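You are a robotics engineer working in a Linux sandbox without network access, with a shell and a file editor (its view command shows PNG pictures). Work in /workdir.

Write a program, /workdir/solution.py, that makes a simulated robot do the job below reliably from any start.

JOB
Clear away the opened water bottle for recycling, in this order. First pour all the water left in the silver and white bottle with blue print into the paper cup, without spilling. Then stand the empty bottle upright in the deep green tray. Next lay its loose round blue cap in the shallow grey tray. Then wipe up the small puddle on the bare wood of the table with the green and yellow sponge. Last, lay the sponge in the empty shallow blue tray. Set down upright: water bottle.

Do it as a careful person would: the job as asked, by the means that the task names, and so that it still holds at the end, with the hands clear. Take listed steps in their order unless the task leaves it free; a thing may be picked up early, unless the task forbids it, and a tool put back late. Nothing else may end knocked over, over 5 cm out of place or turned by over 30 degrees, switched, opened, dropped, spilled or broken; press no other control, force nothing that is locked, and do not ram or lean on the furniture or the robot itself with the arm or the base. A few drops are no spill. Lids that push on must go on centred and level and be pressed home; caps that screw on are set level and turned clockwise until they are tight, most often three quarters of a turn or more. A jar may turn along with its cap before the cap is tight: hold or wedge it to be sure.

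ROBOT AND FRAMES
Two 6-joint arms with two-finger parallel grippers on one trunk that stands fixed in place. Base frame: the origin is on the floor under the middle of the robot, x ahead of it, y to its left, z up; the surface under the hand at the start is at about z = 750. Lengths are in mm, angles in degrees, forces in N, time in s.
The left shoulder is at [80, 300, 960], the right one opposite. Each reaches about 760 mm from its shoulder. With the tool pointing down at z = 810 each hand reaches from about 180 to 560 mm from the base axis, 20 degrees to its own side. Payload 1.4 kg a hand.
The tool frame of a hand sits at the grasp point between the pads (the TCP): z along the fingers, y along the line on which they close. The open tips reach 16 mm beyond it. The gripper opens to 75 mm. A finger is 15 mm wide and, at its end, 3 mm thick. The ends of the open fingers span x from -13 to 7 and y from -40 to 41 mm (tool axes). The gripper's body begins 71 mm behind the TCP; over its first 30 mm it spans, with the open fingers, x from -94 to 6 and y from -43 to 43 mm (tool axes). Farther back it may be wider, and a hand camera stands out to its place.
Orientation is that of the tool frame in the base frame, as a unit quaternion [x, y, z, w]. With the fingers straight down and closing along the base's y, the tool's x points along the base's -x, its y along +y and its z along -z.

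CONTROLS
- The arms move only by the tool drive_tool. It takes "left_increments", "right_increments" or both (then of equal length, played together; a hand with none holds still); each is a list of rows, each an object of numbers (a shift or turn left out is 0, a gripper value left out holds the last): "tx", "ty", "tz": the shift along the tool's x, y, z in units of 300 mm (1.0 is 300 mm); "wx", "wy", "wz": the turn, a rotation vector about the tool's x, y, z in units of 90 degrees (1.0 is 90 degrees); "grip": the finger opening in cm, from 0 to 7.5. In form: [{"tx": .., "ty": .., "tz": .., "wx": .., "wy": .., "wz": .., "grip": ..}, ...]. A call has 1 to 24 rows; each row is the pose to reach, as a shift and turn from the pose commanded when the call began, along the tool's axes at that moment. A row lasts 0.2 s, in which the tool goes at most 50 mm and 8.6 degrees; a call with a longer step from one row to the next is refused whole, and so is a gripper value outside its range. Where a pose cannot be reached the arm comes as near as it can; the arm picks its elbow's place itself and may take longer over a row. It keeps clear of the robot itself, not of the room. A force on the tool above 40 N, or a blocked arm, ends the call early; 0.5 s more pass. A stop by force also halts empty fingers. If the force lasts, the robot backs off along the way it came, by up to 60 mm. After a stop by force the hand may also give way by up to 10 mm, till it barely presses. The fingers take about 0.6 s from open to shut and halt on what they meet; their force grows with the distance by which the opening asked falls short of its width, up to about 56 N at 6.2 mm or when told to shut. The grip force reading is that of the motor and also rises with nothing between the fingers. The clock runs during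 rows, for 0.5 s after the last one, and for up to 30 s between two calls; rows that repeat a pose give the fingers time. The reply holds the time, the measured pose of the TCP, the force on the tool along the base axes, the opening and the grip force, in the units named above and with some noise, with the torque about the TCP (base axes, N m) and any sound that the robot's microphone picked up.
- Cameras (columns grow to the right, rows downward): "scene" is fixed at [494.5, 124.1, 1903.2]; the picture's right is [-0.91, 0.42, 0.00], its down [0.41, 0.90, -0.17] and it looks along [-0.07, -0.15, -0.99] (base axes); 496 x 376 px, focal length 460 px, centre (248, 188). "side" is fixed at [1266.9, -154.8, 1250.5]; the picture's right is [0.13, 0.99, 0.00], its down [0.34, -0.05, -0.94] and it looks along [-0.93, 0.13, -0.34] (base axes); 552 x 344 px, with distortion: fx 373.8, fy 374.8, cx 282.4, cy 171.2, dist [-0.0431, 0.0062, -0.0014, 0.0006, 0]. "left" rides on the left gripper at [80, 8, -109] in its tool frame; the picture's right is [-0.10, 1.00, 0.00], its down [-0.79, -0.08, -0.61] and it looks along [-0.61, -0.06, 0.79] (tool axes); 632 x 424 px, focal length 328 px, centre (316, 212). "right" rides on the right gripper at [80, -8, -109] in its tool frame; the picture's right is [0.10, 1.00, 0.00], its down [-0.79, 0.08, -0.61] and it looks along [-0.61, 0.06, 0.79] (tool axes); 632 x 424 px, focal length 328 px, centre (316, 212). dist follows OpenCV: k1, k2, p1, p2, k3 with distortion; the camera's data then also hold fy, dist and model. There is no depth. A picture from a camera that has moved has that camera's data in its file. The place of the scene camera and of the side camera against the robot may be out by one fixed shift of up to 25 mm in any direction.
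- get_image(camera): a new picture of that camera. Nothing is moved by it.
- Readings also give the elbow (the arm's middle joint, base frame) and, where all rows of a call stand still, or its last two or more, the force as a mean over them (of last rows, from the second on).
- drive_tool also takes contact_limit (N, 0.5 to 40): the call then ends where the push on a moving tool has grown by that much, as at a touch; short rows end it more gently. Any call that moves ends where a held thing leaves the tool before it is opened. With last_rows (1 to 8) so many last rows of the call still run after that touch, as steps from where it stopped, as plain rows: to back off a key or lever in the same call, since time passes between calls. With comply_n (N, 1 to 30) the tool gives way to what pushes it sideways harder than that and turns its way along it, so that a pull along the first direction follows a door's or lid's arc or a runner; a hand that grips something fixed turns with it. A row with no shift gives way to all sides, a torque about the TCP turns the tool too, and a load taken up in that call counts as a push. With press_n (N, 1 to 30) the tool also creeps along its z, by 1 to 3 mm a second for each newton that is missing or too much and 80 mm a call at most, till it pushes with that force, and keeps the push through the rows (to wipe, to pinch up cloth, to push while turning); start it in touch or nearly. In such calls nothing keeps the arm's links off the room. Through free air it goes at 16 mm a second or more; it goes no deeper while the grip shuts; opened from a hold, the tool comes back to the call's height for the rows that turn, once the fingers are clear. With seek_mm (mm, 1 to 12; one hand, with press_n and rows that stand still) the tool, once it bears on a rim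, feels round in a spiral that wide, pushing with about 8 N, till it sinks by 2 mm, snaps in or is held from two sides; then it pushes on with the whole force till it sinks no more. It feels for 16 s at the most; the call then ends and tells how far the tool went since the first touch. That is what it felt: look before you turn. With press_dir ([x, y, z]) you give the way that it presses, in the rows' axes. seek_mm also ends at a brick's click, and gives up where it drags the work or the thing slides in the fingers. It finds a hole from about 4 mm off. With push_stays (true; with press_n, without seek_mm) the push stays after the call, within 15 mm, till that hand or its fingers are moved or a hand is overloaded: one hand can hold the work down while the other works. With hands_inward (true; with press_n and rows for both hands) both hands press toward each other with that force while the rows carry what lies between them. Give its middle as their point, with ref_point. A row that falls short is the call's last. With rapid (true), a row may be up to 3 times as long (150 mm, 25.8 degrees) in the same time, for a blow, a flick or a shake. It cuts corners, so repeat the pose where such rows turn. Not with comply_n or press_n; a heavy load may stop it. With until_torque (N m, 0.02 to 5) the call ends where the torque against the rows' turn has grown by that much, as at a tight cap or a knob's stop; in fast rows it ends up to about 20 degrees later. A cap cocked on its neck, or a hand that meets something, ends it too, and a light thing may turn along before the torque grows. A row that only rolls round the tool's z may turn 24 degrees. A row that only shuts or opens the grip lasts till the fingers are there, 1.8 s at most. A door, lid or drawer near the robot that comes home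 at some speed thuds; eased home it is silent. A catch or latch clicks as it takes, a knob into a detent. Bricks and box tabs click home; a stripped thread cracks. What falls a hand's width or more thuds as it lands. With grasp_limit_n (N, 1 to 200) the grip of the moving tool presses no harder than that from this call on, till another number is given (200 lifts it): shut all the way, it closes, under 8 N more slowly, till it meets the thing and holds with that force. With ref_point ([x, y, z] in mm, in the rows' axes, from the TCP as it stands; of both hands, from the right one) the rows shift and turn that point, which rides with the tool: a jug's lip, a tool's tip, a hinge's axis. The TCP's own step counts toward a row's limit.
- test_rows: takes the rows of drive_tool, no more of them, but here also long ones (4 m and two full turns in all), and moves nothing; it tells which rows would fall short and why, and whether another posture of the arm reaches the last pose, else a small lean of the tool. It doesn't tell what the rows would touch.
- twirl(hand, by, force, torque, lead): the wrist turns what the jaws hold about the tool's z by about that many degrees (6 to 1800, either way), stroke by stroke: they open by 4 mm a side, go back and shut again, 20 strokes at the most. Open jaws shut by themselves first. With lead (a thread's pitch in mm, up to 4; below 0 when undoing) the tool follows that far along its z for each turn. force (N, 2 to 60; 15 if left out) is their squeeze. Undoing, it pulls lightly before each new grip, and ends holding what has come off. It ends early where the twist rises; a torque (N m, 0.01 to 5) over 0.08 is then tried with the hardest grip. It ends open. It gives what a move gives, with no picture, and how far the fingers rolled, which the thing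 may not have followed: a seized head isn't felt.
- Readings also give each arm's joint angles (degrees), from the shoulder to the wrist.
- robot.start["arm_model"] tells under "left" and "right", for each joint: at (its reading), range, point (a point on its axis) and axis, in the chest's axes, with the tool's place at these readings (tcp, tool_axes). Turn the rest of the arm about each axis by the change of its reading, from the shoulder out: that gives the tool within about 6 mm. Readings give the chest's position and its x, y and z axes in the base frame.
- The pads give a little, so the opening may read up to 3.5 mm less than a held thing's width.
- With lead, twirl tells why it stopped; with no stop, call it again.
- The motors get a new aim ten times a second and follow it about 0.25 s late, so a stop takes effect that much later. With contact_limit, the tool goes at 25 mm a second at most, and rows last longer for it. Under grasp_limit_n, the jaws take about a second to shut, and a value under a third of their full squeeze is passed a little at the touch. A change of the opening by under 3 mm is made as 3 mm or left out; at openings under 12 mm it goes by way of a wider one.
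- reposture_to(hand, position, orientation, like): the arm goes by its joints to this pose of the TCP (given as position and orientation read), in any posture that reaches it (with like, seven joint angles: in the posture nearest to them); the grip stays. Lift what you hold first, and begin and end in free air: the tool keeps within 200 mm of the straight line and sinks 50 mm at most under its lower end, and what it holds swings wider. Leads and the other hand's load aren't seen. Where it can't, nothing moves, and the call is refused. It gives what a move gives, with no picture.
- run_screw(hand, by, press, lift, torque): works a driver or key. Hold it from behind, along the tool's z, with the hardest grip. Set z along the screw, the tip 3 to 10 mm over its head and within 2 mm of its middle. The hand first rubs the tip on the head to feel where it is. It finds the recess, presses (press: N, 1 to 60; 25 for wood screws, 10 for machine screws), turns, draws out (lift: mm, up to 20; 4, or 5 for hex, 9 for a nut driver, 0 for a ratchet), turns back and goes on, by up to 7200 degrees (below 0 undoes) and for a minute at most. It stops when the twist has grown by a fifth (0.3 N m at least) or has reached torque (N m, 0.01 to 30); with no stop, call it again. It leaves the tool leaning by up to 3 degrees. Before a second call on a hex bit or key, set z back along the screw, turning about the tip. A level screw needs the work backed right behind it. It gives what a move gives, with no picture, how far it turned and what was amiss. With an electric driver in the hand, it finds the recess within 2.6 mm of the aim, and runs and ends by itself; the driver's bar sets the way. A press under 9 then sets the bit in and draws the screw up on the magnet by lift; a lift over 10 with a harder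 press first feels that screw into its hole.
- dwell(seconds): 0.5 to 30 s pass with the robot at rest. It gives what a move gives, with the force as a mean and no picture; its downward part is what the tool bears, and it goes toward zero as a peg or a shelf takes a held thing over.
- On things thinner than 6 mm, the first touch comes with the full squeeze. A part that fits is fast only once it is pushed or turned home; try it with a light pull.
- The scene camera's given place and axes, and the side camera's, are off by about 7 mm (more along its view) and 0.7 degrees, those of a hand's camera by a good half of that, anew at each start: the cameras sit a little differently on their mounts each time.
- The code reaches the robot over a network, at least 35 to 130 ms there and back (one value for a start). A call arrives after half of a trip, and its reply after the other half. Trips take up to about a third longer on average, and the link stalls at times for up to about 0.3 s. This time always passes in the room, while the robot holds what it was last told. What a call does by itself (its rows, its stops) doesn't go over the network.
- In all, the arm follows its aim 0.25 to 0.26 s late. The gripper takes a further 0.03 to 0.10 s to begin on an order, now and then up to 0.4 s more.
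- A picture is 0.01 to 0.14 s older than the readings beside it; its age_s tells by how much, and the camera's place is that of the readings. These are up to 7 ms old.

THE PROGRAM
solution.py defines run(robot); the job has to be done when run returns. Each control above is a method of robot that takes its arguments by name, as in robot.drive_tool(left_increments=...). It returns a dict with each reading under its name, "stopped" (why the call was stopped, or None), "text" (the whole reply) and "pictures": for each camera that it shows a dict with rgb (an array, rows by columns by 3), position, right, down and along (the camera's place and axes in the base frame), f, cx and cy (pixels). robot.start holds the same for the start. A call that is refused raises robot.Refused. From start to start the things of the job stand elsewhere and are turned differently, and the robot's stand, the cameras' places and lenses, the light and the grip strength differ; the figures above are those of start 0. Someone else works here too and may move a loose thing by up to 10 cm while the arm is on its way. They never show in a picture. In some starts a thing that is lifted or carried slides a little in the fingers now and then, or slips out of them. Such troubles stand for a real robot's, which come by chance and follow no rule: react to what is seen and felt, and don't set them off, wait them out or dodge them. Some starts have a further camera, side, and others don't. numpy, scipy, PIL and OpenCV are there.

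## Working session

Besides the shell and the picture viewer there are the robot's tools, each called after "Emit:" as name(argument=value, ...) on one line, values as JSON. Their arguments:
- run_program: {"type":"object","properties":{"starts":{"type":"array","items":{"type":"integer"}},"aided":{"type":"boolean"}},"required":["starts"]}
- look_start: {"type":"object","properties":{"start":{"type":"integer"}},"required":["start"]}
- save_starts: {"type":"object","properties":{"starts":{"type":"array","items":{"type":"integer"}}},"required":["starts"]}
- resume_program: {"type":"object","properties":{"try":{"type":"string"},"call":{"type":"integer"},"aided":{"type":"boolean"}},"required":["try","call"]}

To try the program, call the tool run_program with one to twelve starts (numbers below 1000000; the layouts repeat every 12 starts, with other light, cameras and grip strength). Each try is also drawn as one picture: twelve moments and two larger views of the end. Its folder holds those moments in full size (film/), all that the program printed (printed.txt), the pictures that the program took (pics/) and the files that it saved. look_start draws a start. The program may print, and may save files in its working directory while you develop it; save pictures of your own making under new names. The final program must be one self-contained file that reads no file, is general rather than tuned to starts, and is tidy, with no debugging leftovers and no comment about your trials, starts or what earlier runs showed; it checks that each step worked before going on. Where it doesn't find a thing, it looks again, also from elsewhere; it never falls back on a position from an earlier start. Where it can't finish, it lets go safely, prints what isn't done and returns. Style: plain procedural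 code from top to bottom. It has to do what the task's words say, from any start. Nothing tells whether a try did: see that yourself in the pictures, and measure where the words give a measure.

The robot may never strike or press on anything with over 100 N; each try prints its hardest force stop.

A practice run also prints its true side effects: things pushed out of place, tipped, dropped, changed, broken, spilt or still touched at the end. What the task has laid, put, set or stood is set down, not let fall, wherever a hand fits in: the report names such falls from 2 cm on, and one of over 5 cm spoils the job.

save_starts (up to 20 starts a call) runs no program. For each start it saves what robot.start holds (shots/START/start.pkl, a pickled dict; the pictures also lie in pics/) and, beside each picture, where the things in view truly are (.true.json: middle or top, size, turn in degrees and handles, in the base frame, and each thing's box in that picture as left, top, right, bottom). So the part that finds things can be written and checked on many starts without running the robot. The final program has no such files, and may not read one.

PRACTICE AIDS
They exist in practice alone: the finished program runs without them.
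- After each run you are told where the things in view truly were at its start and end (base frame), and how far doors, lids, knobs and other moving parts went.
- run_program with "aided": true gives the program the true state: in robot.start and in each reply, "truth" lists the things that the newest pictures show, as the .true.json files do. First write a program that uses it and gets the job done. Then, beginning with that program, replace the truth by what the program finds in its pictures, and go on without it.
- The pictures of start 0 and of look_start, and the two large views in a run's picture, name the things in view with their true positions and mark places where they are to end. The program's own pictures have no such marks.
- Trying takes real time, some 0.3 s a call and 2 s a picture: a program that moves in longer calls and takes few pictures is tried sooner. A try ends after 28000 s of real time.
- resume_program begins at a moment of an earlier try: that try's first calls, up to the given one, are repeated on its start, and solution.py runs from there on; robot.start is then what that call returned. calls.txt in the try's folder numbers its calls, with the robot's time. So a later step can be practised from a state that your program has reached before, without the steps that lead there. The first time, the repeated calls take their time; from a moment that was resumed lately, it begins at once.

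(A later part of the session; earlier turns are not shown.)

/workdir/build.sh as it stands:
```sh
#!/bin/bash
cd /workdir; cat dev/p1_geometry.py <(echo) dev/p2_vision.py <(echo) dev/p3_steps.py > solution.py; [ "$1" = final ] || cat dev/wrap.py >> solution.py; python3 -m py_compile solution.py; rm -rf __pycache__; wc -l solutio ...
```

```bash
cd /workdir && sed -n 900,1400p solution.py
```

```text
    """The rim of the patch of bare wood that is darker than all round it, or None."""
    cells, slope, _ = wet_edges(view, WORK_AREA)
    slope = slope / np.maximum(np.linalg.norm(slope, axis=2, keepdims=True), 0.015)
    x, y = np.mgrid[-22:23, -22:23] * CELL
    radius = np.hypot(x, y) + 1e-6
    ring = np.dstack([x, y]) / radius[..., None] ** 2 * (abs(radius - 30) < 13)[..., None] * CELL / (2 * np.pi)
    score = cv2.matchTemplate(np.maximum(np.linalg.norm(slope, axis=2, keepdims=True) - 0.5, 0) * 2 * slope,
                              ring.astype(np.float32), cv2.TM_CCORR)
    score = cv2.GaussianBlur(score, (0, 0), 2)
    i, j = np.unravel_index(score.argmax(), score.shape)
    points = wet_points(view, cells[i + 22, j + 22])[0]
    return points if score[i, j] > 1.1 and len(points) > 40 else None



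# ---------------------------------------------------------------- finding

def outward(hand, place, back, height, pitch, aside=0.0):
    """A pose short of a place on the table, facing it from the hand's shoulder."""
    yaw = bearing(hand, place)
    return carry(frame_at((*place[:2], yaw)), np.array([-back, aside, height])), facing(yaw, pitch)


def survey(hand):
    """Poses from which a hand's camera sees its part of the table."""
    return [chain((shoulder(hand), spin(UP * yaw * SIDE[hand])), (np.array([reach, 0, 70]), facing(0, pitch)))
            for yaw, reach, pitch in ((0, 230, 85), (-42, 330, 78), (25, 280, 82))]


def search(seen, what):
    """Look from above, then with the hands out of the way, then with each free hand."""
    if seen('scene'):
        return
    for hand in SIDE:
        park(hand)
    if seen('scene'):
        return
    for hand in SIDE:
        for lookout in survey(hand) if S['held'][hand] != 'bottle' else []:
            travel(hand, lookout)
            if seen(hand):
                return
        park(hand)
    raise RuntimeError(f'the {what} is nowhere to be seen')


def locate(name):
    search(lambda camera: name in look(camera, name, everywhere=True), name)


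def view_from_above(hand, place, height=0.0, side=0):
    """Bring the hand's camera over a place; a sponge is kept out of its way, if it can be to the given side."""
    options = []
    for aside in (150, -150) if S['held'][hand] == 'sponge' else (0, 50, -50):
        for back, rise, pitch, cost in ((65, 0, 73, 0), (120, 10, 62, 8), (30, 50, 85, 12)):
            goal = outward(hand, place, back + height / 4.5, 140 + 0.64 * height + rise, pitch, aside)
            options.append((goal, cost + abs(aside) / 5 - aside * side / 10, [goal]))
    travel(hand, choose(hand, options, (), 'look'))


def find(hand, name):
    """Go and see a thing with the hand's camera, looking for it anew if it has gone."""
    look('scene')
    for _ in range(4):
        if name not in S['places']:
            locate(name)
        place = S['places'][name]
        view_from_above(hand, place, CUTS[name][-1][0])
        if name not in look(hand, name):
            locate(name)
        elif apart(place, S['places'][name]) < 25:
            return
    raise RuntimeError(f'the {hand} camera does not show the {name}')


def stays(name, *cameras):
    """Whether one of the cameras shows a thing; raises if it has been moved."""
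    place = S['places'][name]
    seen = any(name in look(camera, name) for camera in cameras)
    if apart(place, S['places'][name]) > 20:
        raise RuntimeError(f'the {name} has been moved')
    return seen


def aim(name, local):
    return chain(frame_of(name, S['places'][name]), local)


def home_in(hand, name, local, within):
    """Move, look and correct, till the tool has a pose that is given in a thing's own frame."""
    for _ in range(4):
        creep(hand, aim(name, local), within)
        if not stays(name, hand, hand):
            S['faint'].add((hand, name))
            raise RuntimeError(f'the {name} is no longer in sight')
        if near(pose(hand), aim(name, local), within):
            return


def is_home(name, margin=9.0):
    return beyond_rim(HOME[name], carry(frame_at(S['places'][name]), shell(CUTS[name][:1]))).max() < margin


# ---------------------------------------------------------------- picking and placing

def yaws_for(hand, name, place):
    """Ways to face a thing, as turns in the frame of its place, each with its cost."""
    ahead = bearing(hand, place) - place[2]
    turns = (0, 180) if name == 'sponge' else ahead + np.arange(-70, 71, 10)
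    return [(yaw, abs((yaw - ahead + 180) % 360 - 180) / 10) for yaw in turns]


def pinch(name, yaw, pitch, beyond):
    """The tool's pose, in a thing's own frame, for taking it."""
    return backed((UP * GRASP[name][0], facing(yaw, pitch)), beyond)


def close_on(hand, name, yaw):
    """Shut the fingers on a thing, check what they hold and note how it sits in them."""
    width = 2 * CUTS[name][1][2]
    if name == 'sponge':
        grip(hand, SPONGE_SQUEEZE)
    else:
        grip(hand, 0, 200 if name == 'bottle' else 20)
        if not width - 7 < opening(hand) < width + 3:
            grip(hand, OPEN)
            raise RuntimeError(f'the fingers did not close on the {name}')
    (origin, own), (position, axes) = aim(name, (np.zeros(3), spin(UP * yaw))), pose(hand)
    centred = position - axes[:, 1] * (axes[:, 1] @ (position - origin - UP * GRASP[name][0]))
    S['held'][hand], S['hold'][hand] = name, ((centred - origin) @ own, own.T @ axes)
    S['taken'][hand] = origin, own
    if name in SLIP:
        note_load(hand)


def good_hold(hand):
    """Whether the load is seen to sit in the fingers much as it was taken."""
    name = S['held'][hand]
    if name in SLIP and not follow_load(hand) and not follow_load(hand):
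        return False
    return name != 'bottle' or S['hold'][hand][0][2] < GRASP[name][0] + 24 and opening(hand) > 55


def check_load(hand):
    if not good_hold(hand):
        raise RuntimeError(f"the {S['held'][hand]} has shifted too far in the fingers")


def fetch(hand, name):
    """Pick a thing up, unless the hand has a good hold of it already."""
    if S['held'][hand] == name and good_hold(hand):
        return
    put_aside(hand)
    find(hand, name)
    place = S['places'][name]
    ways = [(yaw, pinch(name, yaw, *way), cost + 10 * k)
            for k, way in enumerate(GRASP[name][1]) for yaw, cost in yaws_for(hand, name, place)]
    ignore = (name,) if name == 'bottle' else (name, 'table', tray_under(name, place))
    yaw, local = choose(hand, [((yaw, local), cost, [aim(name, backed(local, back)) for back in (0, 40, 85)])
                               for yaw, local, cost in ways], ignore, 'take the ' + name, OPEN)
    travel(hand, aim(name, backed(local, 100 if name == 'bottle' else 70)))
    stays(name, hand, hand)
    for back in (70, 42) if name == 'bottle' else (38,):
        home_in(hand, name, backed(local, back), 3)
    if name == 'bottle':
        creep(hand, aim(name, local), 3)
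        stays(name, hand)
    creep(hand, aim(name, local))
    close_on(hand, name, yaw)
    slide(hand, raised(pose(hand), 60), 8)
    check_load(hand)


def seated(hand, yaw, ahead=0.0, height=0.0, dip=0.0):
    """The tool's pose, in a tray's own frame, that has the load standing in its middle, or near that."""
    load = chain((UP * TRAY_FLOOR, spin(UP * yaw)), (np.array([ahead, 0, height]), spin([0, dip, 0])))
    return chain(load, S['hold'][hand])


def facing_for(hand, tray):
    """The turn in a tray with which the load is best set down."""
    name = S['held'][hand]
    seats = [(yaw, cost, aim(tray, seated(hand, yaw))) for yaw, cost in yaws_for(hand, name, S['places'][tray])]
    options = [(yaw, cost + cramped, [goal, raised(goal, way), backed(goal, way + 10)])
               for yaw, cost, goal in seats for way, cramped in ((60, 0), (15, 40))]
    return choose(hand, options, () if name == 'bottle' else (tray, 'table'), 'get at the ' + tray, OPEN)


def bear_down(hand, goal, depth):
    """Lower the load over a pose in short steps, till it bears on what is under it."""
    heights = [np.inf] * 3
    while pose(hand)[0][2] > goal[0][2] - depth and heights[-3] - pose(hand)[0][2] > 4:
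        heights.append(pose(hand)[0][2])
        slide(hand, raised(goal, heights[-1] - goal[0][2] - 5))
    slide(hand, raised(pose(hand), 5))


def release(hand):
    """Open the fingers and draw them clear."""
    name, here = S['held'][hand], pose(hand)
    let_go(hand, 58 if name == 'cap' else OPEN)
    creep(hand, backed(here, 30) if name == 'bottle' else raised(here, 24), 6)
    slide(hand, backed(here, 90 if name == 'bottle' else 70), 8)
    grip(hand, OPEN)


def put_aside(hand):
    """Set the load, if there is one, down by feel where it was taken, or on free table near there."""
    if not S['held'][hand]:
        return
    offset, turn = S['hold'][hand]
    lowest = min(pose(hand)[0][2] - TABLE, CUTS[S['held'][hand]][-1][0] + 10)
    S['hold'][hand] = np.r_[offset[:2], max(lowest, offset[2])], turn
    taken = S['taken'][hand]
    sites = [np.array([x, taken[0][1] + y]) for x in range(390, 560, 40) for y in range(-160, 161, 40)]
    dry = [site for site in sites if S['puddle'] is None or apart(site, S['puddle'].mean(axis=0)) > 90]
    frames = [(taken, 0)] + [(frame_at((*site, bearing(hand, site))), 40 + apart(site, taken[0]) / 20)
                             for site in dry]
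    seats = [(chain(frame, S['hold'][hand]), cost) for frame, cost in frames]
    goal = choose(hand, [(goal, cost, [raised(goal, 5), backed(goal, 70)]) for goal, cost in seats],
                  ('table',), 'put the load down')
    if apart(pose(hand)[0], goal[0]) > 25:
        travel(hand, raised(goal, 20))
    bear_down(hand, goal, 90)
    release(hand)


def seen_home(camera, name):
    return name in look(camera, name, HOME[name]) and is_home(name)


def check_in(hand, name):
    if not seen_home(hand, name) and not seen_home('scene', name):
        find(hand, name)
        if not is_home(name):
            raise RuntimeError(f'the {name} is not in the {HOME[name]}')


def lay_in(name):
    """Lay a low thing in its tray with the right hand."""
    tray = HOME[name]
    fetch('right', name)
    find('right', tray)
    yaw = facing_for('right', tray)
    travel('right', aim(tray, backed(seated('right', yaw), 65)))
    check_load('right')
    stays(tray, 'right')
    home_in('right', tray, backed(seated('right', yaw), 45), 3 if name == 'sponge' else 6)
    check_load('right')
    for k, way in enumerate(TOE_FIRST if name == 'sponge' else ((0, 15, 0), (0, 2.5, 0))):
        creep('right', aim(tray, seated('right', yaw, *way)), 1.5 if name == 'sponge' and k == 0 else 5, 6)
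    release('right')
    check_in('right', name)


# ---------------------------------------------------------------- the steps

def tipped(cup, heading, twist, tilt):
    """The left tool's pose with the bottle tilted towards a heading and its lip at the cup."""
    short = np.interp(tilt, (0, 45, 70, 100, 135), (90, 35, 18, 18, 8))
    over = np.interp(tilt, (0, 45, 70, 90, 110), (195, 94, 56, 40, 31))
    origin, level = frame_at((*cup[:2], heading), 0, CUTS['cup'][-1][0])
    axes = level @ spin([0, tilt, 0])
    foot = origin + level @ [-short, 0, over] - axes @ [16, 0, CUTS['bottle'][-1][0]]
    goal = chain((foot, axes @ spin(UP * twist)), S['hold']['left'])
    return raised(goal, np.clip(17 - free_room('left', [goal])[0], 0, 25))


def check_water():
    """See from above that the cup's floor has taken on the blue cast of water."""
    for hand in ('right', 'left'):
        park(hand)
        tint = cup_tint()
        if tint is not None:
            if S['dry'] is not None and tint < S['dry'] + 0.04:
                raise RuntimeError('no water is seen in the cup')
            return


def pour():
    """Empty the bottle into the cup, with the right hand's camera watching the cup."""
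    locate('cup')
    fetch('left', 'bottle')
    look('scene')
    cup = S['places']['cup']
    ways = [((bearing('left', cup) - turn, twist), (abs(turn - 75) + abs(twist - 40)) / 10)
            for turn in range(50, 101, 5) for twist in range(20, 66, 5)]
    paths = [(way, cost, [tipped(cup, *way, tilt) for tilt in (0, 45, 90, 115, 138)]) for way, cost in ways]
    heading, twist = choose('left', paths, ('cup',), 'pour')
    posts = [(carry(frame_at((*cup[:2], yaw)), np.array([-250, 0, 235])), facing(yaw, 62))
             for yaw in (65, 80, 50, 95)]
    travel('right', choose('right', [(post, k, [post]) for k, post in enumerate(posts)], (), 'watch the cup'))
    stays('cup', 'right', 'scene')
    upright = tipped(cup, heading, twist, 0)
    slide('left', raised(pose('left'), upright[0][2] - pose('left')[0][2]))
    travel('left', upright)
    passed = []
    try:
        for tilt in (0, 22, 45, 55, 65, 75, 85, 95, 105, 115, 127, 138):
            passed.append(tilt)
            check_load('left')
            swing = 1.1 if 45 < tilt < 120 else 2.5
            drive('left', line(pose('left'), tipped(cup, heading, twist, tilt), 10, swing))
            if tilt < 60 and not stays('cup', 'right', 'scene'):
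                raise RuntimeError('the cup is not in sight')
        S['readings'] = S['robot'].dwell(seconds=4)
        check_load('left')
        if (pose('left')[1] @ S['hold']['left'][1].T)[2, 2] > np.cos(np.radians(128)):
            raise RuntimeError('the bottle was not tipped far enough to run empty')
    finally:
        for tilt in passed[-3::-2] + [0] if S['held']['left'] else []:
            slide('left', raised(tipped(cup, heading, twist, tilt), 16))
    check_water()


def stand_bottle():
    """Stand the bottle in the green tray."""
    fetch('left', 'bottle')
    park('right')
    for _ in range(2):
        locate('green tray')
        yaw = facing_for('left', 'green tray')
        travel('left', aim('green tray', seated('left', yaw, height=60)))
        if stays('green tray', 'scene'):
            break
    check_load('left')
    bear_down('left', aim('green tray', seated('left', yaw)), 8)
    release('left')
    check_in('left', 'bottle')


def lay_cap():
    park('left')
    lay_in('cap')


def strokes_over(wet):
    """The clear strokes that draw the sponge back over wet points: (from, to, how well each is wiped, cost)."""
    centre, strokes = wet.mean(axis=0), []
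    for turn in range(-60, 61, 15):
        frame = frame_at((*centre, bearing('right', centre) + turn))
        x, y = ((wet - centre) @ frame[1][:2, :2]).T
        steps = np.arange(x.max() - 26, min(x.min(), x.max() - 70) - 41, -8)
        for lane in np.arange(y.min() - 24, y.max() + 25, 6):
            path = [chain((carry(frame, np.array([step, lane, 0])), frame[1]), S['hold']['right'])
                    for step in steps]
            gaps = np.minimum(free_room('right', path, ('table',)),
                              free_room('right', path, ('table', *HOME.values())) - 8)
            free = (gaps > 6) & [joint_room('right', [goal]) > 5 for goal in path]
            parts = np.split(np.arange(len(steps)), np.flatnonzero(np.diff(free)) + 1)
            part = max(parts, key=lambda indices: free[indices].sum())
            if free[part].sum() > 5:
                first, last = part[0], part[-1]
                margin = np.min([33 - abs(y - lane), steps[first] + 47 - x, x - steps[last] + 25], axis=0)
                cost = abs(turn) / 400 + max(20 - gaps[part].min(), 0) / 60
                strokes.append((path[first], path[last], np.clip(margin / 14, 0, 1), cost))
    return strokes


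def wipe_over(wet):
    """Draw the sponge over wet points stroke by stroke; pushed, it would dig in and bend the wrist."""
    strokes, left = strokes_over(wet), np.ones(len(wet))
    for _ in range(4 if any(stroke[2].any() for stroke in strokes) else 0):
        first, last, wiped, _ = max(strokes, key=lambda stroke: (left @ stroke[2]) * (1 - stroke[3]))
        travel('right', raised(first, 35))
        creep('right', raised(first, 4), 4)
        slide('right', raised(first, -WIPE_DEPTH), 3)
        position, axes = pose('right')
        slide('right', (position + last[0] - first[0], axes), 6)
        slide('right', raised(pose('right'), 55), 8)
        left *= 1 - 0.75 * wiped
        if left.max() < 0.2:
            break


def see_water():
    """Points on the rim of what is left of the puddle, from as many views as it takes to see all its place."""
    centre, wet, seen = S['puddle'].mean(axis=0), [], False
    for side in (-1, 1):
        view_from_above('right', centre, 30, side)
        for camera in ('right', 'scene'):
            view = make_view(snap(camera))
            study(view)
            points, cells, bare = wet_points(view, centre)
            wet, seen = wet + [points], seen | bare
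        share = seen[np.linalg.norm(cells[:, :, None] - S['puddle'], axis=3).min(axis=2) < 4].mean()
        if share > 0.97:
            break
    if share < 0.7:
        raise RuntimeError('the place of the puddle is hidden')
    return np.vstack(wet)


def wipe():
    """Wipe till the puddle is gone."""
    if S['puddle'] is None:
        search(note_puddle, 'puddle')
    fetch('right', 'sponge')
    look('scene')
    wet = np.vstack([S['puddle'], see_water()])
    for specks in (0, 0, 30):
        wipe_over(wet)
        check_load('right')
        wet = see_water()
        if len(wet) <= specks:
            return
    raise RuntimeError('some water is left')


def lay_sponge():
    """Lay the sponge in the blue tray, and once more if it has come to lie on the rim."""
    lay_in('sponge')
    if not is_home('sponge', 4):
        lay_in('sponge')


def note_puddle(camera):
    view = make_view(snap(camera))
    study(view)
    S['puddle'] = spot_puddle(view)
    return S['puddle'] is not None


def prepare():
    """Learn how the cameras sit on the hands, and where everything lies."""
    S['readings'] = S['robot'].dwell(seconds=0.5)
    shots = {hand: [snap(hand)] for hand in SIDE}
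    for hand in SIDE:
        slide(hand, raised(pose(hand), 110), 24)
        travel(hand, survey(hand)[0])
        shots[hand].append(snap(hand))
        park(hand)
        find_mount(hand, [snap(hand)] + shots[hand])
    look('scene', *CUTS)
    for hand in SIDE:
        study(make_view(shots[hand][1]))
    note_puddle('scene')
    for name in CUTS:
        if name not in S['places']:
            locate(name)
    S['dry'] = cup_tint()


def clear_hands():
    for hand in SIDE:
        put_aside(hand)
        park(hand)


def confirm():
    """With the hands clear, see that the three things are still in their trays."""
    clear_hands()
    for name, hand, step in (('bottle', 'left', stand_bottle), ('cap', 'right', lay_cap),
                             ('sponge', 'right', lay_sponge)):
        if not seen_home('scene', name):
            find(hand, name)
            if not is_home(name):
                step()
            park(hand)


def withdraw():
    """Lift low hands clear of the things round them."""
    for hand in SIDE:
        check_hold(hand)
        if pose(hand)[0][2] < TABLE + 140:
            slide(hand, raised(pose(hand), 50) if S['held'][hand] else backed(pose(hand), 55))


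def attempt(step, tries=5, after_trouble=False):
    for _ in range(tries):
        try:
            if after_trouble:
                withdraw()
            step()
            return True
        except Exception as trouble:
            print(f'{step.__name__}: {trouble}')
            after_trouble = True
    return False


def run(robot):
    S.update(robot=robot, readings=robot.start, chest=np.array(robot.start['chest position']))
    # Where the things lie, the puddle's rim and the empty cup's tint.
    S.update(places={}, puddle=None, dry=None)
    # For each camera: the wood's colour, and things that it has lost close up, so that a faint outline will do.
    S.update(wood={}, faint=set())
    # For each hand: what it holds, the tool's pose on that, edges noted on it, and where it was taken.
    S.update(held=dict.fromkeys(SIDE), hold={}, marks={}, taken={})
    # How the hand cameras are mounted, how far each hand is off its readings, and how unsure that is.
    S.update(mount={}, shift=dict.fromkeys(SIDE, np.zeros(3)), tilt=dict.fromkeys(SIDE, np.zeros(3)),
             doubt={'scene': (0.1, 0.01), 'left': (18, 2.5), 'right': (18, 2.5)})
    steps = [prepare, pour, stand_bottle, lay_cap, wipe, lay_sponge, confirm]
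    while steps and attempt(steps[0]):
        steps.pop(0)
    if steps:
        attempt(clear_hands, after_trouble=True)
        print('Not done:', ', '.join(step.__name__ for step in steps))
    else:
        print('All done.')
```

```bash
cd /workdir && python3 - <<'E'
p='dev/p2_vision.py'
s=open(p).read().rstrip('\n')+'\n'
open(p,'w').write(s)
E
head -5 dev/p3_steps.py | cat -A | head -5; ./build.sh final; grep -n -B4 -A2 -- '-- finding' solution.py; grep -n -B4 -A2 -- '-- seeing' solution.py; awk 'length>118' solution.py | wc -l; grep -n 'open(\|pickle\|truth\|imwrite' solution.py; cp solution.py final_v1.py
```

```text
$
# ---------------------------------------------------------------- finding$
$
def outward(hand, place, back, height, pitch, aside=0.0):$
    """A pose short of a place on the table, facing it from the hand's shoulder."""$
1399 solution.py
910-    points = wet_points(view, cells[i + 22, j + 22])[0]
911-    return points if score[i, j] > 1.1 and len(points) > 40 else None
912-
913-
914:# ---------------------------------------------------------------- finding
915-
916-def outward(hand, place, back, height, pitch, aside=0.0):
416-    if not near(pose(hand), goal, 30):
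417-        travel(hand, goal)
418-
419-
420:# ---------------------------------------------------------------- seeing
421-
422-def project(view, points):
0
```

Emit:
run_program(starts=[400,401,402,403,404,405,406,407,408,409,410,411])

```text
start 400: the program ran to its end; ended at 351 s after 296 calls; force stops 0; side effects: none; picture: runs/015_start400/film.png
truly, at the start (base frame, mm): water can middle [513.0, 222.0, 840.0], turned -108.0 degrees; paper cup middle [526.0, 63.0, 806.0], turned 114.0 degrees; green dice tray top [453.0, 364.0, 752.0], turned 87.0 degrees; water can cap middle [410.0, 0.0, 758.0], turned -90.0 degrees; grey plate tray top [587.0, -300.0, 752.0], turned 3.0 degrees; sponge middle [407.0, -127.0, 766.0]; blue card tray top [443.0, -319.0, 752.0], turned -73.0 degrees; blue card tray middle [443.0, -319.0, 755.0], turned -163.0 degrees; green dice tray middle [453.0, 364.0, 764.0], turned -3.0 degrees; grey plate tray middle [587.0, -300.0, 756.0], turned -87.0 degrees; white charging plug middle [711.0, -335.0, 754.0], turned 90.0 degrees; chip card reader middle [700.0, -416.0, 771.0], turned -180.0 degrees; spray bottle trigger middle [410.0, -638.0, 975.0], turned to -0.0 degrees (shut 0.0, open 20.0); rubber stamp middle [660.0, -530.0, 790.0], turned -90.0 degrees; laminated guide board middle [707.0, 430.0, 752.0], turned 180.0 degrees; spray bottle middle [410.0, -675.0, 885.0], turned -90.0 degrees
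truly, at the end (base frame, mm): water can middle [463.0, 366.0, 842.0], turned -111.0 degrees; paper cup middle [526.0, 63.0, 806.0], turned 114.0 degrees; green dice tray top [453.0, 364.0, 752.0], turned 87.0 degrees; water can cap middle [590.0, -303.0, 760.0], turned -141.0 degrees; grey plate tray top [587.0, -300.0, 752.0], turned 3.0 degrees; sponge middle [445.0, -324.0, 768.0]; blue card tray top [444.0, -323.0, 752.0], turned -73.0 degrees; spray bottle trigger middle [410.0, -638.0, 975.0], turned to -0.0 degrees (shut 0.0, open 20.0); spray bottle middle [410.0, -675.0, 885.0], turned -90.0 degrees; green dice tray middle [453.0, 364.0, 764.0], turned -3.0 degrees; blue card tray middle [444.0, -323.0, 755.0], turned -163.0 degrees
truly, parts that move: spray bottle trigger turns from 0 (shut) to 20 (open) degrees: -0 at the start, -0 to -0 on the way, -0 at the end; touchscreen wallet side button slides from 0 (shut) to 0 (open) mm: -0 at the start, -0 to -0 on the way, -0 at the end; cased miner fan turns from 0 (shut) to 360 (open) degrees: 0 at the start, 0 to 0 on the way, 0 at the end
All done.

start 401: the program ran to its end; ended at 328 s after 276 calls; force stops 0; side effects: none; picture: runs/015_start401/film.png
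truly, at the start (base frame, mm): water can middle [421.0, 177.0, 840.0], turned -29.0 degrees; paper cup middle [553.0, -1.0, 806.0], turned 1.0 degrees; green dice tray top [438.0, 396.0, 752.0], turned 45.0 degrees; water can cap middle [410.0, -50.0, 758.0], turned -90.0 degrees; grey plate tray top [600.0, -264.0, 752.0], turned 96.0 degrees; sponge middle [454.0, -245.0, 766.0]; blue card tray top [557.0, -401.0, 752.0], turned 88.0 degrees; green dice tray middle [438.0, 396.0, 764.0], turned -45.0 degrees; blue card tray middle [557.0, -401.0, 755.0], turned -2.0 degrees; grey plate tray middle [600.0, -264.0, 756.0], turned 6.0 degrees; laminated guide board middle [707.0, 380.0, 752.0], turned 180.0 degrees; white charging plug middle [711.0, -385.0, 754.0], turned 90.0 degrees; round power plug middle [710.0, -185.0, 755.0], turned 90.0 degrees; chip card reader middle [700.0, -466.0, 771.0], turned -180.0 degrees; spray bottle trigger middle [410.0, -688.0, 975.0], turned to -0.0 degrees (shut 0.0, open 20.0); rubber stamp middle [660.0, -580.0, 790.0], turned -90.0 degrees
truly, at the end (base frame, mm): water can middle [454.0, 393.0, 842.0], turned 60.0 degrees; paper cup middle [554.0, 2.0, 806.0], turned 3.0 degrees; green dice tray top [438.0, 396.0, 752.0], turned 45.0 degrees; water can cap middle [597.0, -263.0, 760.0], turned -90.0 degrees; grey plate tray top [599.0, -264.0, 752.0], turned 95.0 degrees; sponge middle [556.0, -403.0, 768.0]; blue card tray top [557.0, -401.0, 752.0], turned 88.0 degrees; spray bottle trigger middle [410.0, -688.0, 975.0], turned to -0.0 degrees (shut 0.0, open 20.0); green dice tray middle [438.0, 396.0, 764.0], turned -45.0 degrees; spray bottle middle [410.0, -725.0, 885.0], turned -90.0 degrees
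truly, parts that move: spray bottle trigger turns from 0 (shut) to 20 (open) degrees: -0 at the start, -0 to -0 on the way, -0 at the end; cased miner fan turns from 0 (shut) to 360 (open) degrees: 0 at the start, 0 to 0 on the way, 0 at the end
All done.

start 402: the program ran to its end; ended at 796 s after 416 calls; force stops 0; side effects: card tray was pushed out of place; card tray is still touched; sponge is still touched; picture: runs/015_start402/film.png
truly, at the start (base frame, mm): water can middle [449.0, 90.0, 840.0], turned 64.0 degrees; paper cup middle [599.0, 23.0, 806.0], turned -50.0 degrees; green dice tray top [456.0, 302.0, 752.0], turned -177.0 degrees; water can cap middle [410.0, -100.0, 758.0], turned -90.0 degrees; grey plate tray top [594.0, -363.0, 752.0], turned 100.0 degrees; sponge middle [445.0, -260.0, 766.0]; blue card tray top [446.0, -433.0, 752.0], turned -144.0 degrees; green dice tray middle [456.0, 302.0, 764.0], turned 93.0 degrees; blue card tray middle [446.0, -433.0, 755.0], turned 127.0 degrees; grey plate tray middle [594.0, -363.0, 756.0], turned 10.0 degrees; laminated guide board middle [707.0, 330.0, 752.0], turned 180.0 degrees; round power plug middle [710.0, -235.0, 755.0], turned 90.0 degrees; white charging plug middle [711.0, -435.0, 754.0], turned 90.0 degrees; black touchscreen wallet middle [716.0, -137.0, 756.0], turned -169.0 degrees; chip card reader middle [700.0, -516.0, 771.0], turned -180.0 degrees; orange opening pick middle [727.0, -104.0, 751.0], turned 176.0 degrees
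truly, at the end (base frame, mm): water can middle [459.0, 294.0, 842.0], turned 104.0 degrees; paper cup middle [599.0, 23.0, 806.0], turned -50.0 degrees; green dice tray top [456.0, 302.0, 752.0], turned -177.0 degrees; water can cap middle [594.0, -363.0, 760.0], turned -129.0 degrees; grey plate tray top [594.0, -363.0, 752.0], turned 100.0 degrees; sponge middle [200.0, -499.0, 1002.0]; blue card tray top [197.0, -492.0, 987.0], turned 123.0 degrees; blue card tray middle [197.0, -493.0, 990.0], turned 32.0 degrees; spray bottle trigger middle [410.0, -738.0, 975.0], turned to -0.0 degrees (shut 0.0, open 20.0); spray bottle middle [410.0, -775.0, 885.0], turned -90.0 degrees; green dice tray middle [456.0, 302.0, 764.0], turned 93.0 degrees
truly, parts that move: spray bottle trigger turns from 0 (shut) to 20 (open) degrees: -0 at the start, -0 to -0 on the way, -0 at the end; touchscreen wallet side button slides from 0 (shut) to 0 (open) mm: -0 at the start, -0 to -0 on the way, -0 at the end; cased miner fan turns from 0 (shut) to 360 (open) degrees: 0 at the start, 0 to 0 on the way, 0 at the end; centre punch tip slides from 0 (shut) to 12 (open) mm: -0 at the start, -0 to -0 on the way, -0 at the end
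lay_sponge: the sponge is nowhere to be seen
lay_sponge: the sponge is nowhere to be seen
lay_sponge: the sponge is nowhere to be seen
lay_sponge: the right camera does not show the sponge
lay_sponge: the right camera does not show the sponge
Not done: lay_sponge, confirm

start 403: the program ran to its end; ended at 316 s after 270 calls; force stops 0; side effects: none; picture: runs/015_start403/film.png
truly, at the start (base frame, mm): water can middle [420.0, 127.0, 840.0], turned 170.0 degrees; paper cup middle [450.0, 21.0, 806.0], turned 162.0 degrees; green dice tray top [411.0, 397.0, 752.0], turned 131.0 degrees; water can cap middle [360.0, -50.0, 758.0], turned -90.0 degrees; grey plate tray top [540.0, -250.0, 752.0], turned 0.0 degrees; sponge middle [340.0, -156.0, 766.0]; blue card tray top [495.0, -380.0, 752.0], turned -178.0 degrees; green dice tray middle [411.0, 397.0, 764.0], turned 41.0 degrees; blue card tray middle [495.0, -380.0, 755.0], turned 92.0 degrees; grey plate tray middle [540.0, -250.0, 756.0], turned -90.0 degrees; laminated guide board middle [657.0, 380.0, 752.0], turned 180.0 degrees; white charging plug middle [661.0, -385.0, 754.0], turned 90.0 degrees; round power plug middle [660.0, -185.0, 755.0], turned 90.0 degrees; chip card reader middle [650.0, -466.0, 771.0], turned -180.0 degrees; touchscreen wallet side button middle [631.0, -57.0, 757.0], slid to -0.0 (shut 0.0, open 0.0); rubber stamp middle [610.0, -580.0, 790.0], turned -90.0 degrees
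truly, at the end (base frame, mm): water can middle [416.0, 384.0, 842.0], turned -92.0 degrees; paper cup middle [450.0, 21.0, 806.0], turned 162.0 degrees; green dice tray top [411.0, 397.0, 752.0], turned 131.0 degrees; water can cap middle [542.0, -249.0, 760.0], turned -130.0 degrees; grey plate tray top [540.0, -250.0, 752.0], turned 0.0 degrees; sponge middle [495.0, -381.0, 768.0]; blue card tray top [497.0, -380.0, 752.0], turned -178.0 degrees; spray bottle trigger middle [360.0, -688.0, 975.0], turned to -0.0 degrees (shut 0.0, open 20.0); green dice tray middle [411.0, 397.0, 764.0], turned 41.0 degrees; spray bottle middle [360.0, -725.0, 885.0], turned -90.0 degrees; blue card tray middle [497.0, -380.0, 755.0], turned 92.0 degrees
truly, parts that move: touchscreen wallet side button slides from 0 (shut) to 0 (open) mm: -0 at the start, -0 to -0 on the way, -0 at the end; spray bottle trigger turns from 0 (shut) to 20 (open) degrees: -0 at the start, -0 to -0 on the way, -0 at the end; cased miner fan turns from 0 (shut) to 360 (open) degrees: 0 at the start, 0 to 0 on the way, 0 at the end
All done.

start 404: the program ran to its end; ended at 335 s after 268 calls; force stops 0; side effects: sponge was laid on the spill, not wiped over it; picture: runs/015_start404/film.png
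truly, at the start (base frame, mm): water can middle [482.0, 174.0, 840.0], turned 135.0 degrees; paper cup middle [545.0, 53.0, 806.0], turned 20.0 degrees; green dice tray top [534.0, 339.0, 752.0], turned -91.0 degrees; water can cap middle [410.0, 0.0, 758.0], turned -90.0 degrees; grey plate tray top [546.0, -197.0, 752.0], turned 11.0 degrees; sponge middle [384.0, -151.0, 766.0]; blue card tray top [448.0, -356.0, 752.0], turned -91.0 degrees; blue card tray middle [448.0, -356.0, 755.0], turned 179.0 degrees; green dice tray middle [534.0, 339.0, 764.0], turned 179.0 degrees; grey plate tray middle [546.0, -197.0, 756.0], turned -79.0 degrees; white charging plug middle [711.0, -335.0, 754.0], turned 90.0 degrees; chip card reader middle [700.0, -416.0, 771.0], turned -180.0 degrees; rubber stamp middle [660.0, -530.0, 790.0], turned -90.0 degrees; laminated guide board middle [707.0, 430.0, 752.0], turned 180.0 degrees; round power plug middle [710.0, -135.0, 755.0], turned 90.0 degrees; spray bottle middle [410.0, -675.0, 885.0], turned -90.0 degrees
truly, at the end (base frame, mm): water can middle [542.0, 336.0, 842.0], turned 154.0 degrees; paper cup middle [545.0, 53.0, 806.0], turned 20.0 degrees; green dice tray top [534.0, 339.0, 752.0], turned -91.0 degrees; water can cap middle [550.0, -198.0, 760.0], turned -110.0 degrees; grey plate tray top [546.0, -197.0, 752.0], turned 11.0 degrees; sponge middle [378.0, -149.0, 766.0]; blue card tray top [448.0, -356.0, 752.0], turned -91.0 degrees; spray bottle middle [410.0, -675.0, 885.0], turned -90.0 degrees; blue card tray middle [448.0, -356.0, 755.0], turned 179.0 degrees
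truly, parts that move: spray bottle trigger turns from 0 (shut) to 20 (open) degrees: -0 at the start, -0 to -0 on the way, -0 at the end; cased miner fan turns from 0 (shut) to 360 (open) degrees: 0 at the start, 0 to 0 on the way, 0 at the end
wipe: the place of the puddle is hidden
wipe: the place of the puddle is hidden
wipe: the place of the puddle is hidden
wipe: the place of the puddle is hidden
wipe: the place of the puddle is hidden
Not done: wipe, lay_sponge, confirm

start 405: the program ran to its end; ended at 383 s after 312 calls; force stops 0; side effects: none; picture: runs/015_start405/film.png
truly, at the start (base frame, mm): water can middle [530.0, 165.0, 840.0], turned 99.0 degrees; paper cup middle [489.0, 0.0, 806.0], turned -21.0 degrees; green dice tray top [465.0, 326.0, 752.0], turned 26.0 degrees; water can cap middle [360.0, -50.0, 758.0], turned -90.0 degrees; grey plate tray top [542.0, -282.0, 752.0], turned -91.0 degrees; sponge middle [382.0, -209.0, 766.0]; blue card tray top [400.0, -425.0, 752.0], turned 105.0 degrees; green dice tray middle [465.0, 326.0, 764.0], turned -64.0 degrees; blue card tray middle [400.0, -425.0, 755.0], turned 15.0 degrees; grey plate tray middle [542.0, -282.0, 756.0], turned 179.0 degrees; laminated guide board middle [657.0, 380.0, 752.0], turned 180.0 degrees; white charging plug middle [661.0, -385.0, 754.0], turned 90.0 degrees; round power plug middle [660.0, -185.0, 755.0], turned 90.0 degrees; chip card reader middle [650.0, -466.0, 771.0], turned -180.0 degrees; black touchscreen wallet middle [666.0, -87.0, 756.0], turned -169.0 degrees; rubber stamp middle [610.0, -580.0, 790.0], turned -90.0 degrees
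truly, at the end (base frame, mm): water can middle [460.0, 306.0, 842.0], turned 110.0 degrees; paper cup middle [489.0, 0.0, 806.0], turned -21.0 degrees; water can cap middle [545.0, -282.0, 760.0], turned -130.0 degrees; grey plate tray top [542.0, -282.0, 752.0], turned -91.0 degrees; sponge middle [398.0, -426.0, 768.0]; blue card tray top [400.0, -427.0, 752.0], turned 104.0 degrees; spray bottle trigger middle [360.0, -688.0, 975.0], turned to -0.0 degrees (shut 0.0, open 20.0); spray bottle middle [360.0, -725.0, 885.0], turned -90.0 degrees; blue card tray middle [400.0, -427.0, 755.0], turned 14.0 degrees; green dice tray middle [465.0, 326.0, 764.0], turned -64.0 degrees
truly, parts that move: spray bottle trigger turns from 0 (shut) to 20 (open) degrees: -0 at the start, -0 to -0 on the way, -0 at the end; touchscreen wallet side button slides from 0 (shut) to 0 (open) mm: -0 at the start, -0 to -0 on the way, -0 at the end; cased miner fan turns from 0 (shut) to 360 (open) degrees: 0 at the start, 0 to 0 on the way, 0 at the end
wipe: no clear way for the right hand
All done.

start 406: the program ran to its end; ended at 370 s after 308 calls; force stops 0; side effects: none; picture: runs/015_start406/film.png
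truly, at the start (base frame, mm): water can middle [555.0, 178.0, 840.0], turned 90.0 degrees; paper cup middle [499.0, 67.0, 806.0], turned -18.0 degrees; green dice tray top [439.0, 357.0, 752.0], turned 99.0 degrees; water can cap middle [410.0, 0.0, 758.0], turned -90.0 degrees; grey plate tray top [590.0, -200.0, 752.0], turned 0.0 degrees; sponge middle [405.0, -127.0, 766.0]; blue card tray top [449.0, -270.0, 752.0], turned 68.0 degrees; blue card tray middle [449.0, -270.0, 755.0], turned -22.0 degrees; green dice tray middle [439.0, 357.0, 764.0], turned 9.0 degrees; grey plate tray middle [590.0, -200.0, 756.0], turned -90.0 degrees; white charging plug middle [711.0, -335.0, 754.0], turned 90.0 degrees; chip card reader middle [700.0, -416.0, 771.0], turned -180.0 degrees; spray bottle trigger middle [410.0, -638.0, 975.0], turned to -0.0 degrees (shut 0.0, open 20.0); laminated guide board middle [707.0, 430.0, 752.0], turned 180.0 degrees; rubber stamp middle [660.0, -530.0, 790.0], turned -90.0 degrees; round power plug middle [710.0, -135.0, 755.0], turned 90.0 degrees
truly, at the end (base frame, mm): water can middle [443.0, 349.0, 842.0], turned 157.0 degrees; paper cup middle [499.0, 67.0, 806.0], turned -18.0 degrees; green dice tray top [439.0, 357.0, 752.0], turned 99.0 degrees; water can cap middle [589.0, -202.0, 760.0], turned -120.0 degrees; grey plate tray top [590.0, -200.0, 752.0], turned 0.0 degrees; sponge middle [449.0, -265.0, 768.0]; blue card tray top [450.0, -267.0, 752.0], turned 68.0 degrees; spray bottle trigger middle [410.0, -638.0, 975.0], turned to -0.0 degrees (shut 0.0, open 20.0); spray bottle middle [410.0, -675.0, 885.0], turned -90.0 degrees; green dice tray middle [439.0, 357.0, 764.0], turned 9.0 degrees; blue card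 tray middle [450.0, -267.0, 755.0], turned -22.0 degrees
truly, parts that move: spray bottle trigger turns from 0 (shut) to 20 (open) degrees: -0 at the start, -0 to -0 on the way, -0 at the end; touchscreen wallet side button slides from 0 (shut) to 0 (open) mm: -0 at the start, -0 to -0 on the way, -0 at the end; cased miner fan turns from 0 (shut) to 360 (open) degrees: 0 at the start, 0 to 0 on the way, 0 at the end
pour: the bottle slipped out of the fingers
All done.

start 407: the program ran to its end; ended at 334 s after 277 calls; force stops 0; side effects: none; picture: runs/015_start407/film.png
truly, at the start (base frame, mm): water can middle [546.0, 230.0, 840.0], turned -78.0 degrees; paper cup middle [511.0, 108.0, 806.0], turned 11.0 degrees; green dice tray top [419.0, 439.0, 752.0], turned -137.0 degrees; water can cap middle [360.0, 0.0, 758.0], turned -90.0 degrees; grey plate tray top [548.0, -220.0, 752.0], turned 2.0 degrees; sponge middle [354.0, -125.0, 766.0]; blue card tray top [385.0, -329.0, 752.0], turned -169.0 degrees; blue card tray middle [385.0, -329.0, 755.0], turned 102.0 degrees; green dice tray middle [419.0, 439.0, 764.0], turned 133.0 degrees; grey plate tray middle [548.0, -220.0, 756.0], turned -88.0 degrees; white charging plug middle [661.0, -335.0, 754.0], turned 90.0 degrees; chip card reader middle [650.0, -416.0, 771.0], turned -180.0 degrees; laminated guide board middle [657.0, 430.0, 752.0], turned 180.0 degrees; rubber stamp middle [610.0, -530.0, 790.0], turned -90.0 degrees; round power plug middle [660.0, -135.0, 755.0], turned 90.0 degrees; spray bottle trigger middle [360.0, -638.0, 975.0], turned to -0.0 degrees (shut 0.0, open 20.0)
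truly, at the end (base frame, mm): water can middle [424.0, 438.0, 842.0], turned -11.0 degrees; paper cup middle [511.0, 108.0, 806.0], turned 11.0 degrees; water can cap middle [551.0, -221.0, 760.0], turned -135.0 degrees; grey plate tray top [548.0, -220.0, 752.0], turned 2.0 degrees; sponge middle [384.0, -326.0, 768.0]; blue card tray top [385.0, -329.0, 752.0], turned -168.0 degrees; spray bottle trigger middle [360.0, -638.0, 975.0], turned to -0.0 degrees (shut 0.0, open 20.0); spray bottle middle [360.0, -675.0, 885.0], turned -90.0 degrees; green dice tray middle [419.0, 439.0, 764.0], turned 133.0 degrees; blue card tray middle [385.0, -329.0, 755.0], turned 102.0 degrees
truly, parts that move: spray bottle trigger turns from 0 (shut) to 20 (open) degrees: -0 at the start, -0 to -0 on the way, -0 at the end; cased miner fan turns from 0 (shut) to 360 (open) degrees: 0 at the start, 0 to 0 on the way, 0 at the end; centre punch tip slides from 0 (shut) to 12 (open) mm: -0 at the start, -0 to -0 on the way, -0 at the end
All done.

start 408: the program ran to its end; ended at 321 s after 276 calls; force stops 0; side effects: none; picture: runs/015_start408/film.png
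truly, at the start (base frame, mm): water can middle [579.0, 146.0, 840.0], turned -147.0 degrees; paper cup middle [475.0, 46.0, 806.0], turned -175.0 degrees; green dice tray top [531.0, 292.0, 752.0], turned -11.0 degrees; water can cap middle [410.0, -100.0, 758.0], turned -90.0 degrees; grey plate tray top [599.0, -306.0, 752.0], turned -94.0 degrees; sponge middle [390.0, -242.0, 766.0]; blue card tray top [421.0, -358.0, 752.0], turned 177.0 degrees; blue card tray middle [421.0, -358.0, 755.0], turned 87.0 degrees; green dice tray middle [531.0, 292.0, 764.0], turned -101.0 degrees; grey plate tray middle [599.0, -306.0, 756.0], turned 176.0 degrees; round power plug middle [710.0, -235.0, 755.0], turned 90.0 degrees; laminated guide board middle [707.0, 330.0, 752.0], turned 180.0 degrees; white charging plug middle [711.0, -435.0, 754.0], turned 90.0 degrees; black touchscreen wallet middle [716.0, -137.0, 756.0], turned -169.0 degrees; chip card reader middle [700.0, -516.0, 771.0], turned -180.0 degrees; orange opening pick middle [727.0, -104.0, 751.0], turned 176.0 degrees
truly, at the end (base frame, mm): water can middle [536.0, 285.0, 842.0], turned -133.0 degrees; paper cup middle [475.0, 46.0, 806.0], turned -175.0 degrees; green dice tray top [531.0, 292.0, 752.0], turned -11.0 degrees; water can cap middle [602.0, -307.0, 760.0], turned -118.0 degrees; grey plate tray top [599.0, -306.0, 752.0], turned -94.0 degrees; sponge middle [422.0, -357.0, 768.0]; blue card tray top [423.0, -357.0, 752.0], turned 178.0 degrees; spray bottle trigger middle [410.0, -738.0, 975.0], turned to -0.0 degrees (shut 0.0, open 20.0); blue card tray middle [423.0, -357.0, 755.0], turned 88.0 degrees; spray bottle middle [410.0, -775.0, 885.0], turned -90.0 degrees
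truly, parts that move: spray bottle trigger turns from 0 (shut) to 20 (open) degrees: -0 at the start, -0 to -0 on the way, -0 at the end; cased miner fan turns from 0 (shut) to 360 (open) degrees: 0 at the start, 0 to 0 on the way, 0 at the end; touchscreen wallet side button slides from 0 (shut) to 0 (open) mm: -0 at the start, -0 to -0 on the way, -0 at the end
All done.

start 409: the program ran to its end; ended at 336 s after 274 calls; force stops 0; side effects: none; picture: runs/015_start409/film.png
truly, at the start (base frame, mm): water can middle [443.0, 144.0, 840.0], turned 125.0 degrees; paper cup middle [579.0, 118.0, 806.0], turned -88.0 degrees; green dice tray top [485.0, 362.0, 752.0], turned -92.0 degrees; water can cap middle [410.0, 0.0, 758.0], turned -90.0 degrees; grey plate tray top [596.0, -233.0, 752.0], turned 97.0 degrees; sponge middle [393.0, -96.0, 766.0]; blue card tray top [464.0, -269.0, 752.0], turned -126.0 degrees; blue card tray middle [464.0, -269.0, 755.0], turned 144.0 degrees; green dice tray middle [485.0, 362.0, 764.0], turned 178.0 degrees; grey plate tray middle [596.0, -233.0, 756.0], turned 7.0 degrees; white charging plug middle [711.0, -335.0, 754.0], turned 90.0 degrees; chip card reader middle [700.0, -416.0, 771.0], turned -180.0 degrees; spray bottle trigger middle [410.0, -638.0, 975.0], turned to -0.0 degrees (shut 0.0, open 20.0); laminated guide board middle [707.0, 430.0, 752.0], turned 180.0 degrees; rubber stamp middle [660.0, -530.0, 790.0], turned -90.0 degrees; round power plug middle [710.0, -135.0, 755.0], turned 90.0 degrees
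truly, at the end (base frame, mm): water can middle [497.0, 354.0, 842.0], turned 172.0 degrees; paper cup middle [579.0, 118.0, 806.0], turned -88.0 degrees; green dice tray top [485.0, 362.0, 752.0], turned -92.0 degrees; water can cap middle [598.0, -234.0, 760.0], turned -131.0 degrees; grey plate tray top [596.0, -233.0, 752.0], turned 97.0 degrees; sponge middle [464.0, -266.0, 768.0]; blue card tray top [465.0, -267.0, 752.0], turned -126.0 degrees; spray bottle trigger middle [410.0, -638.0, 975.0], turned to -0.0 degrees (shut 0.0, open 20.0); spray bottle middle [410.0, -675.0, 885.0], turned -90.0 degrees; green dice tray middle [485.0, 362.0, 764.0], turned 178.0 degrees
truly, parts that move: spray bottle trigger turns from 0 (shut) to 20 (open) degrees: -0 at the start, -0 to -0 on the way, -0 at the end; cased miner fan turns from 0 (shut) to 360 (open) degrees: 0 at the start, 0 to 0 on the way, 0 at the end
All done.

start 410: the program ran to its end; ended at 577 s after 452 calls; force stops 0; side effects: none; picture: runs/015_start410/film.png
truly, at the start (base frame, mm): water can middle [547.0, 147.0, 840.0], turned 50.0 degrees; paper cup middle [507.0, -10.0, 806.0], turned 90.0 degrees; green dice tray top [447.0, 283.0, 752.0], turned 178.0 degrees; water can cap middle [360.0, -50.0, 758.0], turned -90.0 degrees; grey plate tray top [540.0, -250.0, 752.0], turned 0.0 degrees; sponge middle [374.0, -151.0, 766.0]; blue card tray top [379.0, -327.0, 752.0], turned -88.0 degrees; blue card tray middle [379.0, -327.0, 755.0], turned -178.0 degrees; green dice tray middle [447.0, 283.0, 764.0], turned 88.0 degrees; grey plate tray middle [540.0, -250.0, 756.0], turned -90.0 degrees; laminated guide board middle [657.0, 380.0, 752.0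], turned 180.0 degrees; white charging plug middle [661.0, -385.0, 754.0], turned 90.0 degrees; round power plug middle [660.0, -185.0, 755.0], turned 90.0 degrees; chip card reader middle [650.0, -466.0, 771.0], turned -180.0 degrees; touchscreen wallet side button middle [631.0, -57.0, 757.0], slid to -0.0 (shut 0.0, open 0.0); rubber stamp middle [610.0, -580.0, 790.0], turned -90.0 degrees
truly, at the end (base frame, mm): water can middle [449.0, 274.0, 842.0], turned 25.0 degrees; paper cup middle [507.0, -10.0, 806.0], turned 91.0 degrees; water can cap middle [537.0, -252.0, 760.0], turned -104.0 degrees; grey plate tray top [535.0, -253.0, 752.0], turned 3.0 degrees; sponge middle [381.0, -332.0, 768.0]; blue card tray top [379.0, -331.0, 752.0], turned -88.0 degrees; spray bottle trigger middle [360.0, -688.0, 975.0], turned to -0.0 degrees (shut 0.0, open 20.0); spray bottle middle [360.0, -725.0, 885.0], turned -90.0 degrees; blue card tray middle [379.0, -331.0, 755.0], turned -178.0 degrees; green dice tray middle [447.0, 283.0, 764.0], turned 88.0 degrees
truly, parts that move: touchscreen wallet side button slides from 0 (shut) to 0 (open) mm: -0 at the start, -0 to -0 on the way, -0 at the end; spray bottle trigger turns from 0 (shut) to 20 (open) degrees: -0 at the start, -0 to -0 on the way, -0 at the end; cased miner fan turns from 0 (shut) to 360 (open) degrees: 0 at the start, 0 to 0 on the way, 0 at the end
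wipe: some water is left
All done.

start 411: the program ran to its end; ended at 362 s after 291 calls; force stops 0; side effects: none; picture: runs/015_start411/film.png
truly, at the start (base frame, mm): water can middle [442.0, 3.0, 840.0], turned -13.0 degrees; paper cup middle [594.0, -19.0, 806.0], turned 27.0 degrees; green dice tray top [459.0, 250.0, 752.0], turned -83.0 degrees; water can cap middle [410.0, -100.0, 758.0], turned -90.0 degrees; grey plate tray top [590.0, -300.0, 752.0], turned 0.0 degrees; sponge middle [430.0, -201.0, 766.0]; blue card tray top [416.0, -355.0, 752.0], turned 10.0 degrees; blue card tray middle [416.0, -355.0, 755.0], turned -80.0 degrees; green dice tray middle [459.0, 250.0, 764.0], turned -173.0 degrees; grey plate tray middle [590.0, -300.0, 756.0], turned -90.0 degrees; laminated guide board middle [707.0, 330.0, 752.0], turned 180.0 degrees; round power plug middle [710.0, -235.0, 755.0], turned 90.0 degrees; white charging plug middle [711.0, -435.0, 754.0], turned 90.0 degrees; black touchscreen wallet middle [716.0, -137.0, 756.0], turned -169.0 degrees; chip card reader middle [700.0, -516.0, 771.0], turned -180.0 degrees; orange opening pick middle [727.0, -104.0, 751.0], turned 176.0 degrees
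truly, at the end (base frame, mm): water can middle [464.0, 247.0, 842.0], turned 41.0 degrees; paper cup middle [594.0, -19.0, 806.0], turned 27.0 degrees; green dice tray top [459.0, 250.0, 752.0], turned -83.0 degrees; water can cap middle [592.0, -301.0, 760.0], turned -155.0 degrees; grey plate tray top [590.0, -300.0, 752.0], turned 0.0 degrees; sponge middle [417.0, -352.0, 768.0]; blue card tray top [419.0, -354.0, 752.0], turned 11.0 degrees; spray bottle trigger middle [410.0, -738.0, 975.0], turned to -0.0 degrees (shut 0.0, open 20.0); blue card tray middle [419.0, -354.0, 755.0], turned -79.0 degrees; spray bottle middle [410.0, -775.0, 885.0], turned -90.0 degrees; green dice tray middle [459.0, 250.0, 764.0], turned -173.0 degrees
truly, parts that move: spray bottle trigger turns from 0 (shut) to 20 (open) degrees: -0 at the start, -0 to -0 on the way, -0 at the end; cased miner fan turns from 0 (shut) to 360 (open) degrees: 0 at the start, 0 to 0 on the way, 0 at the end
All done.
```

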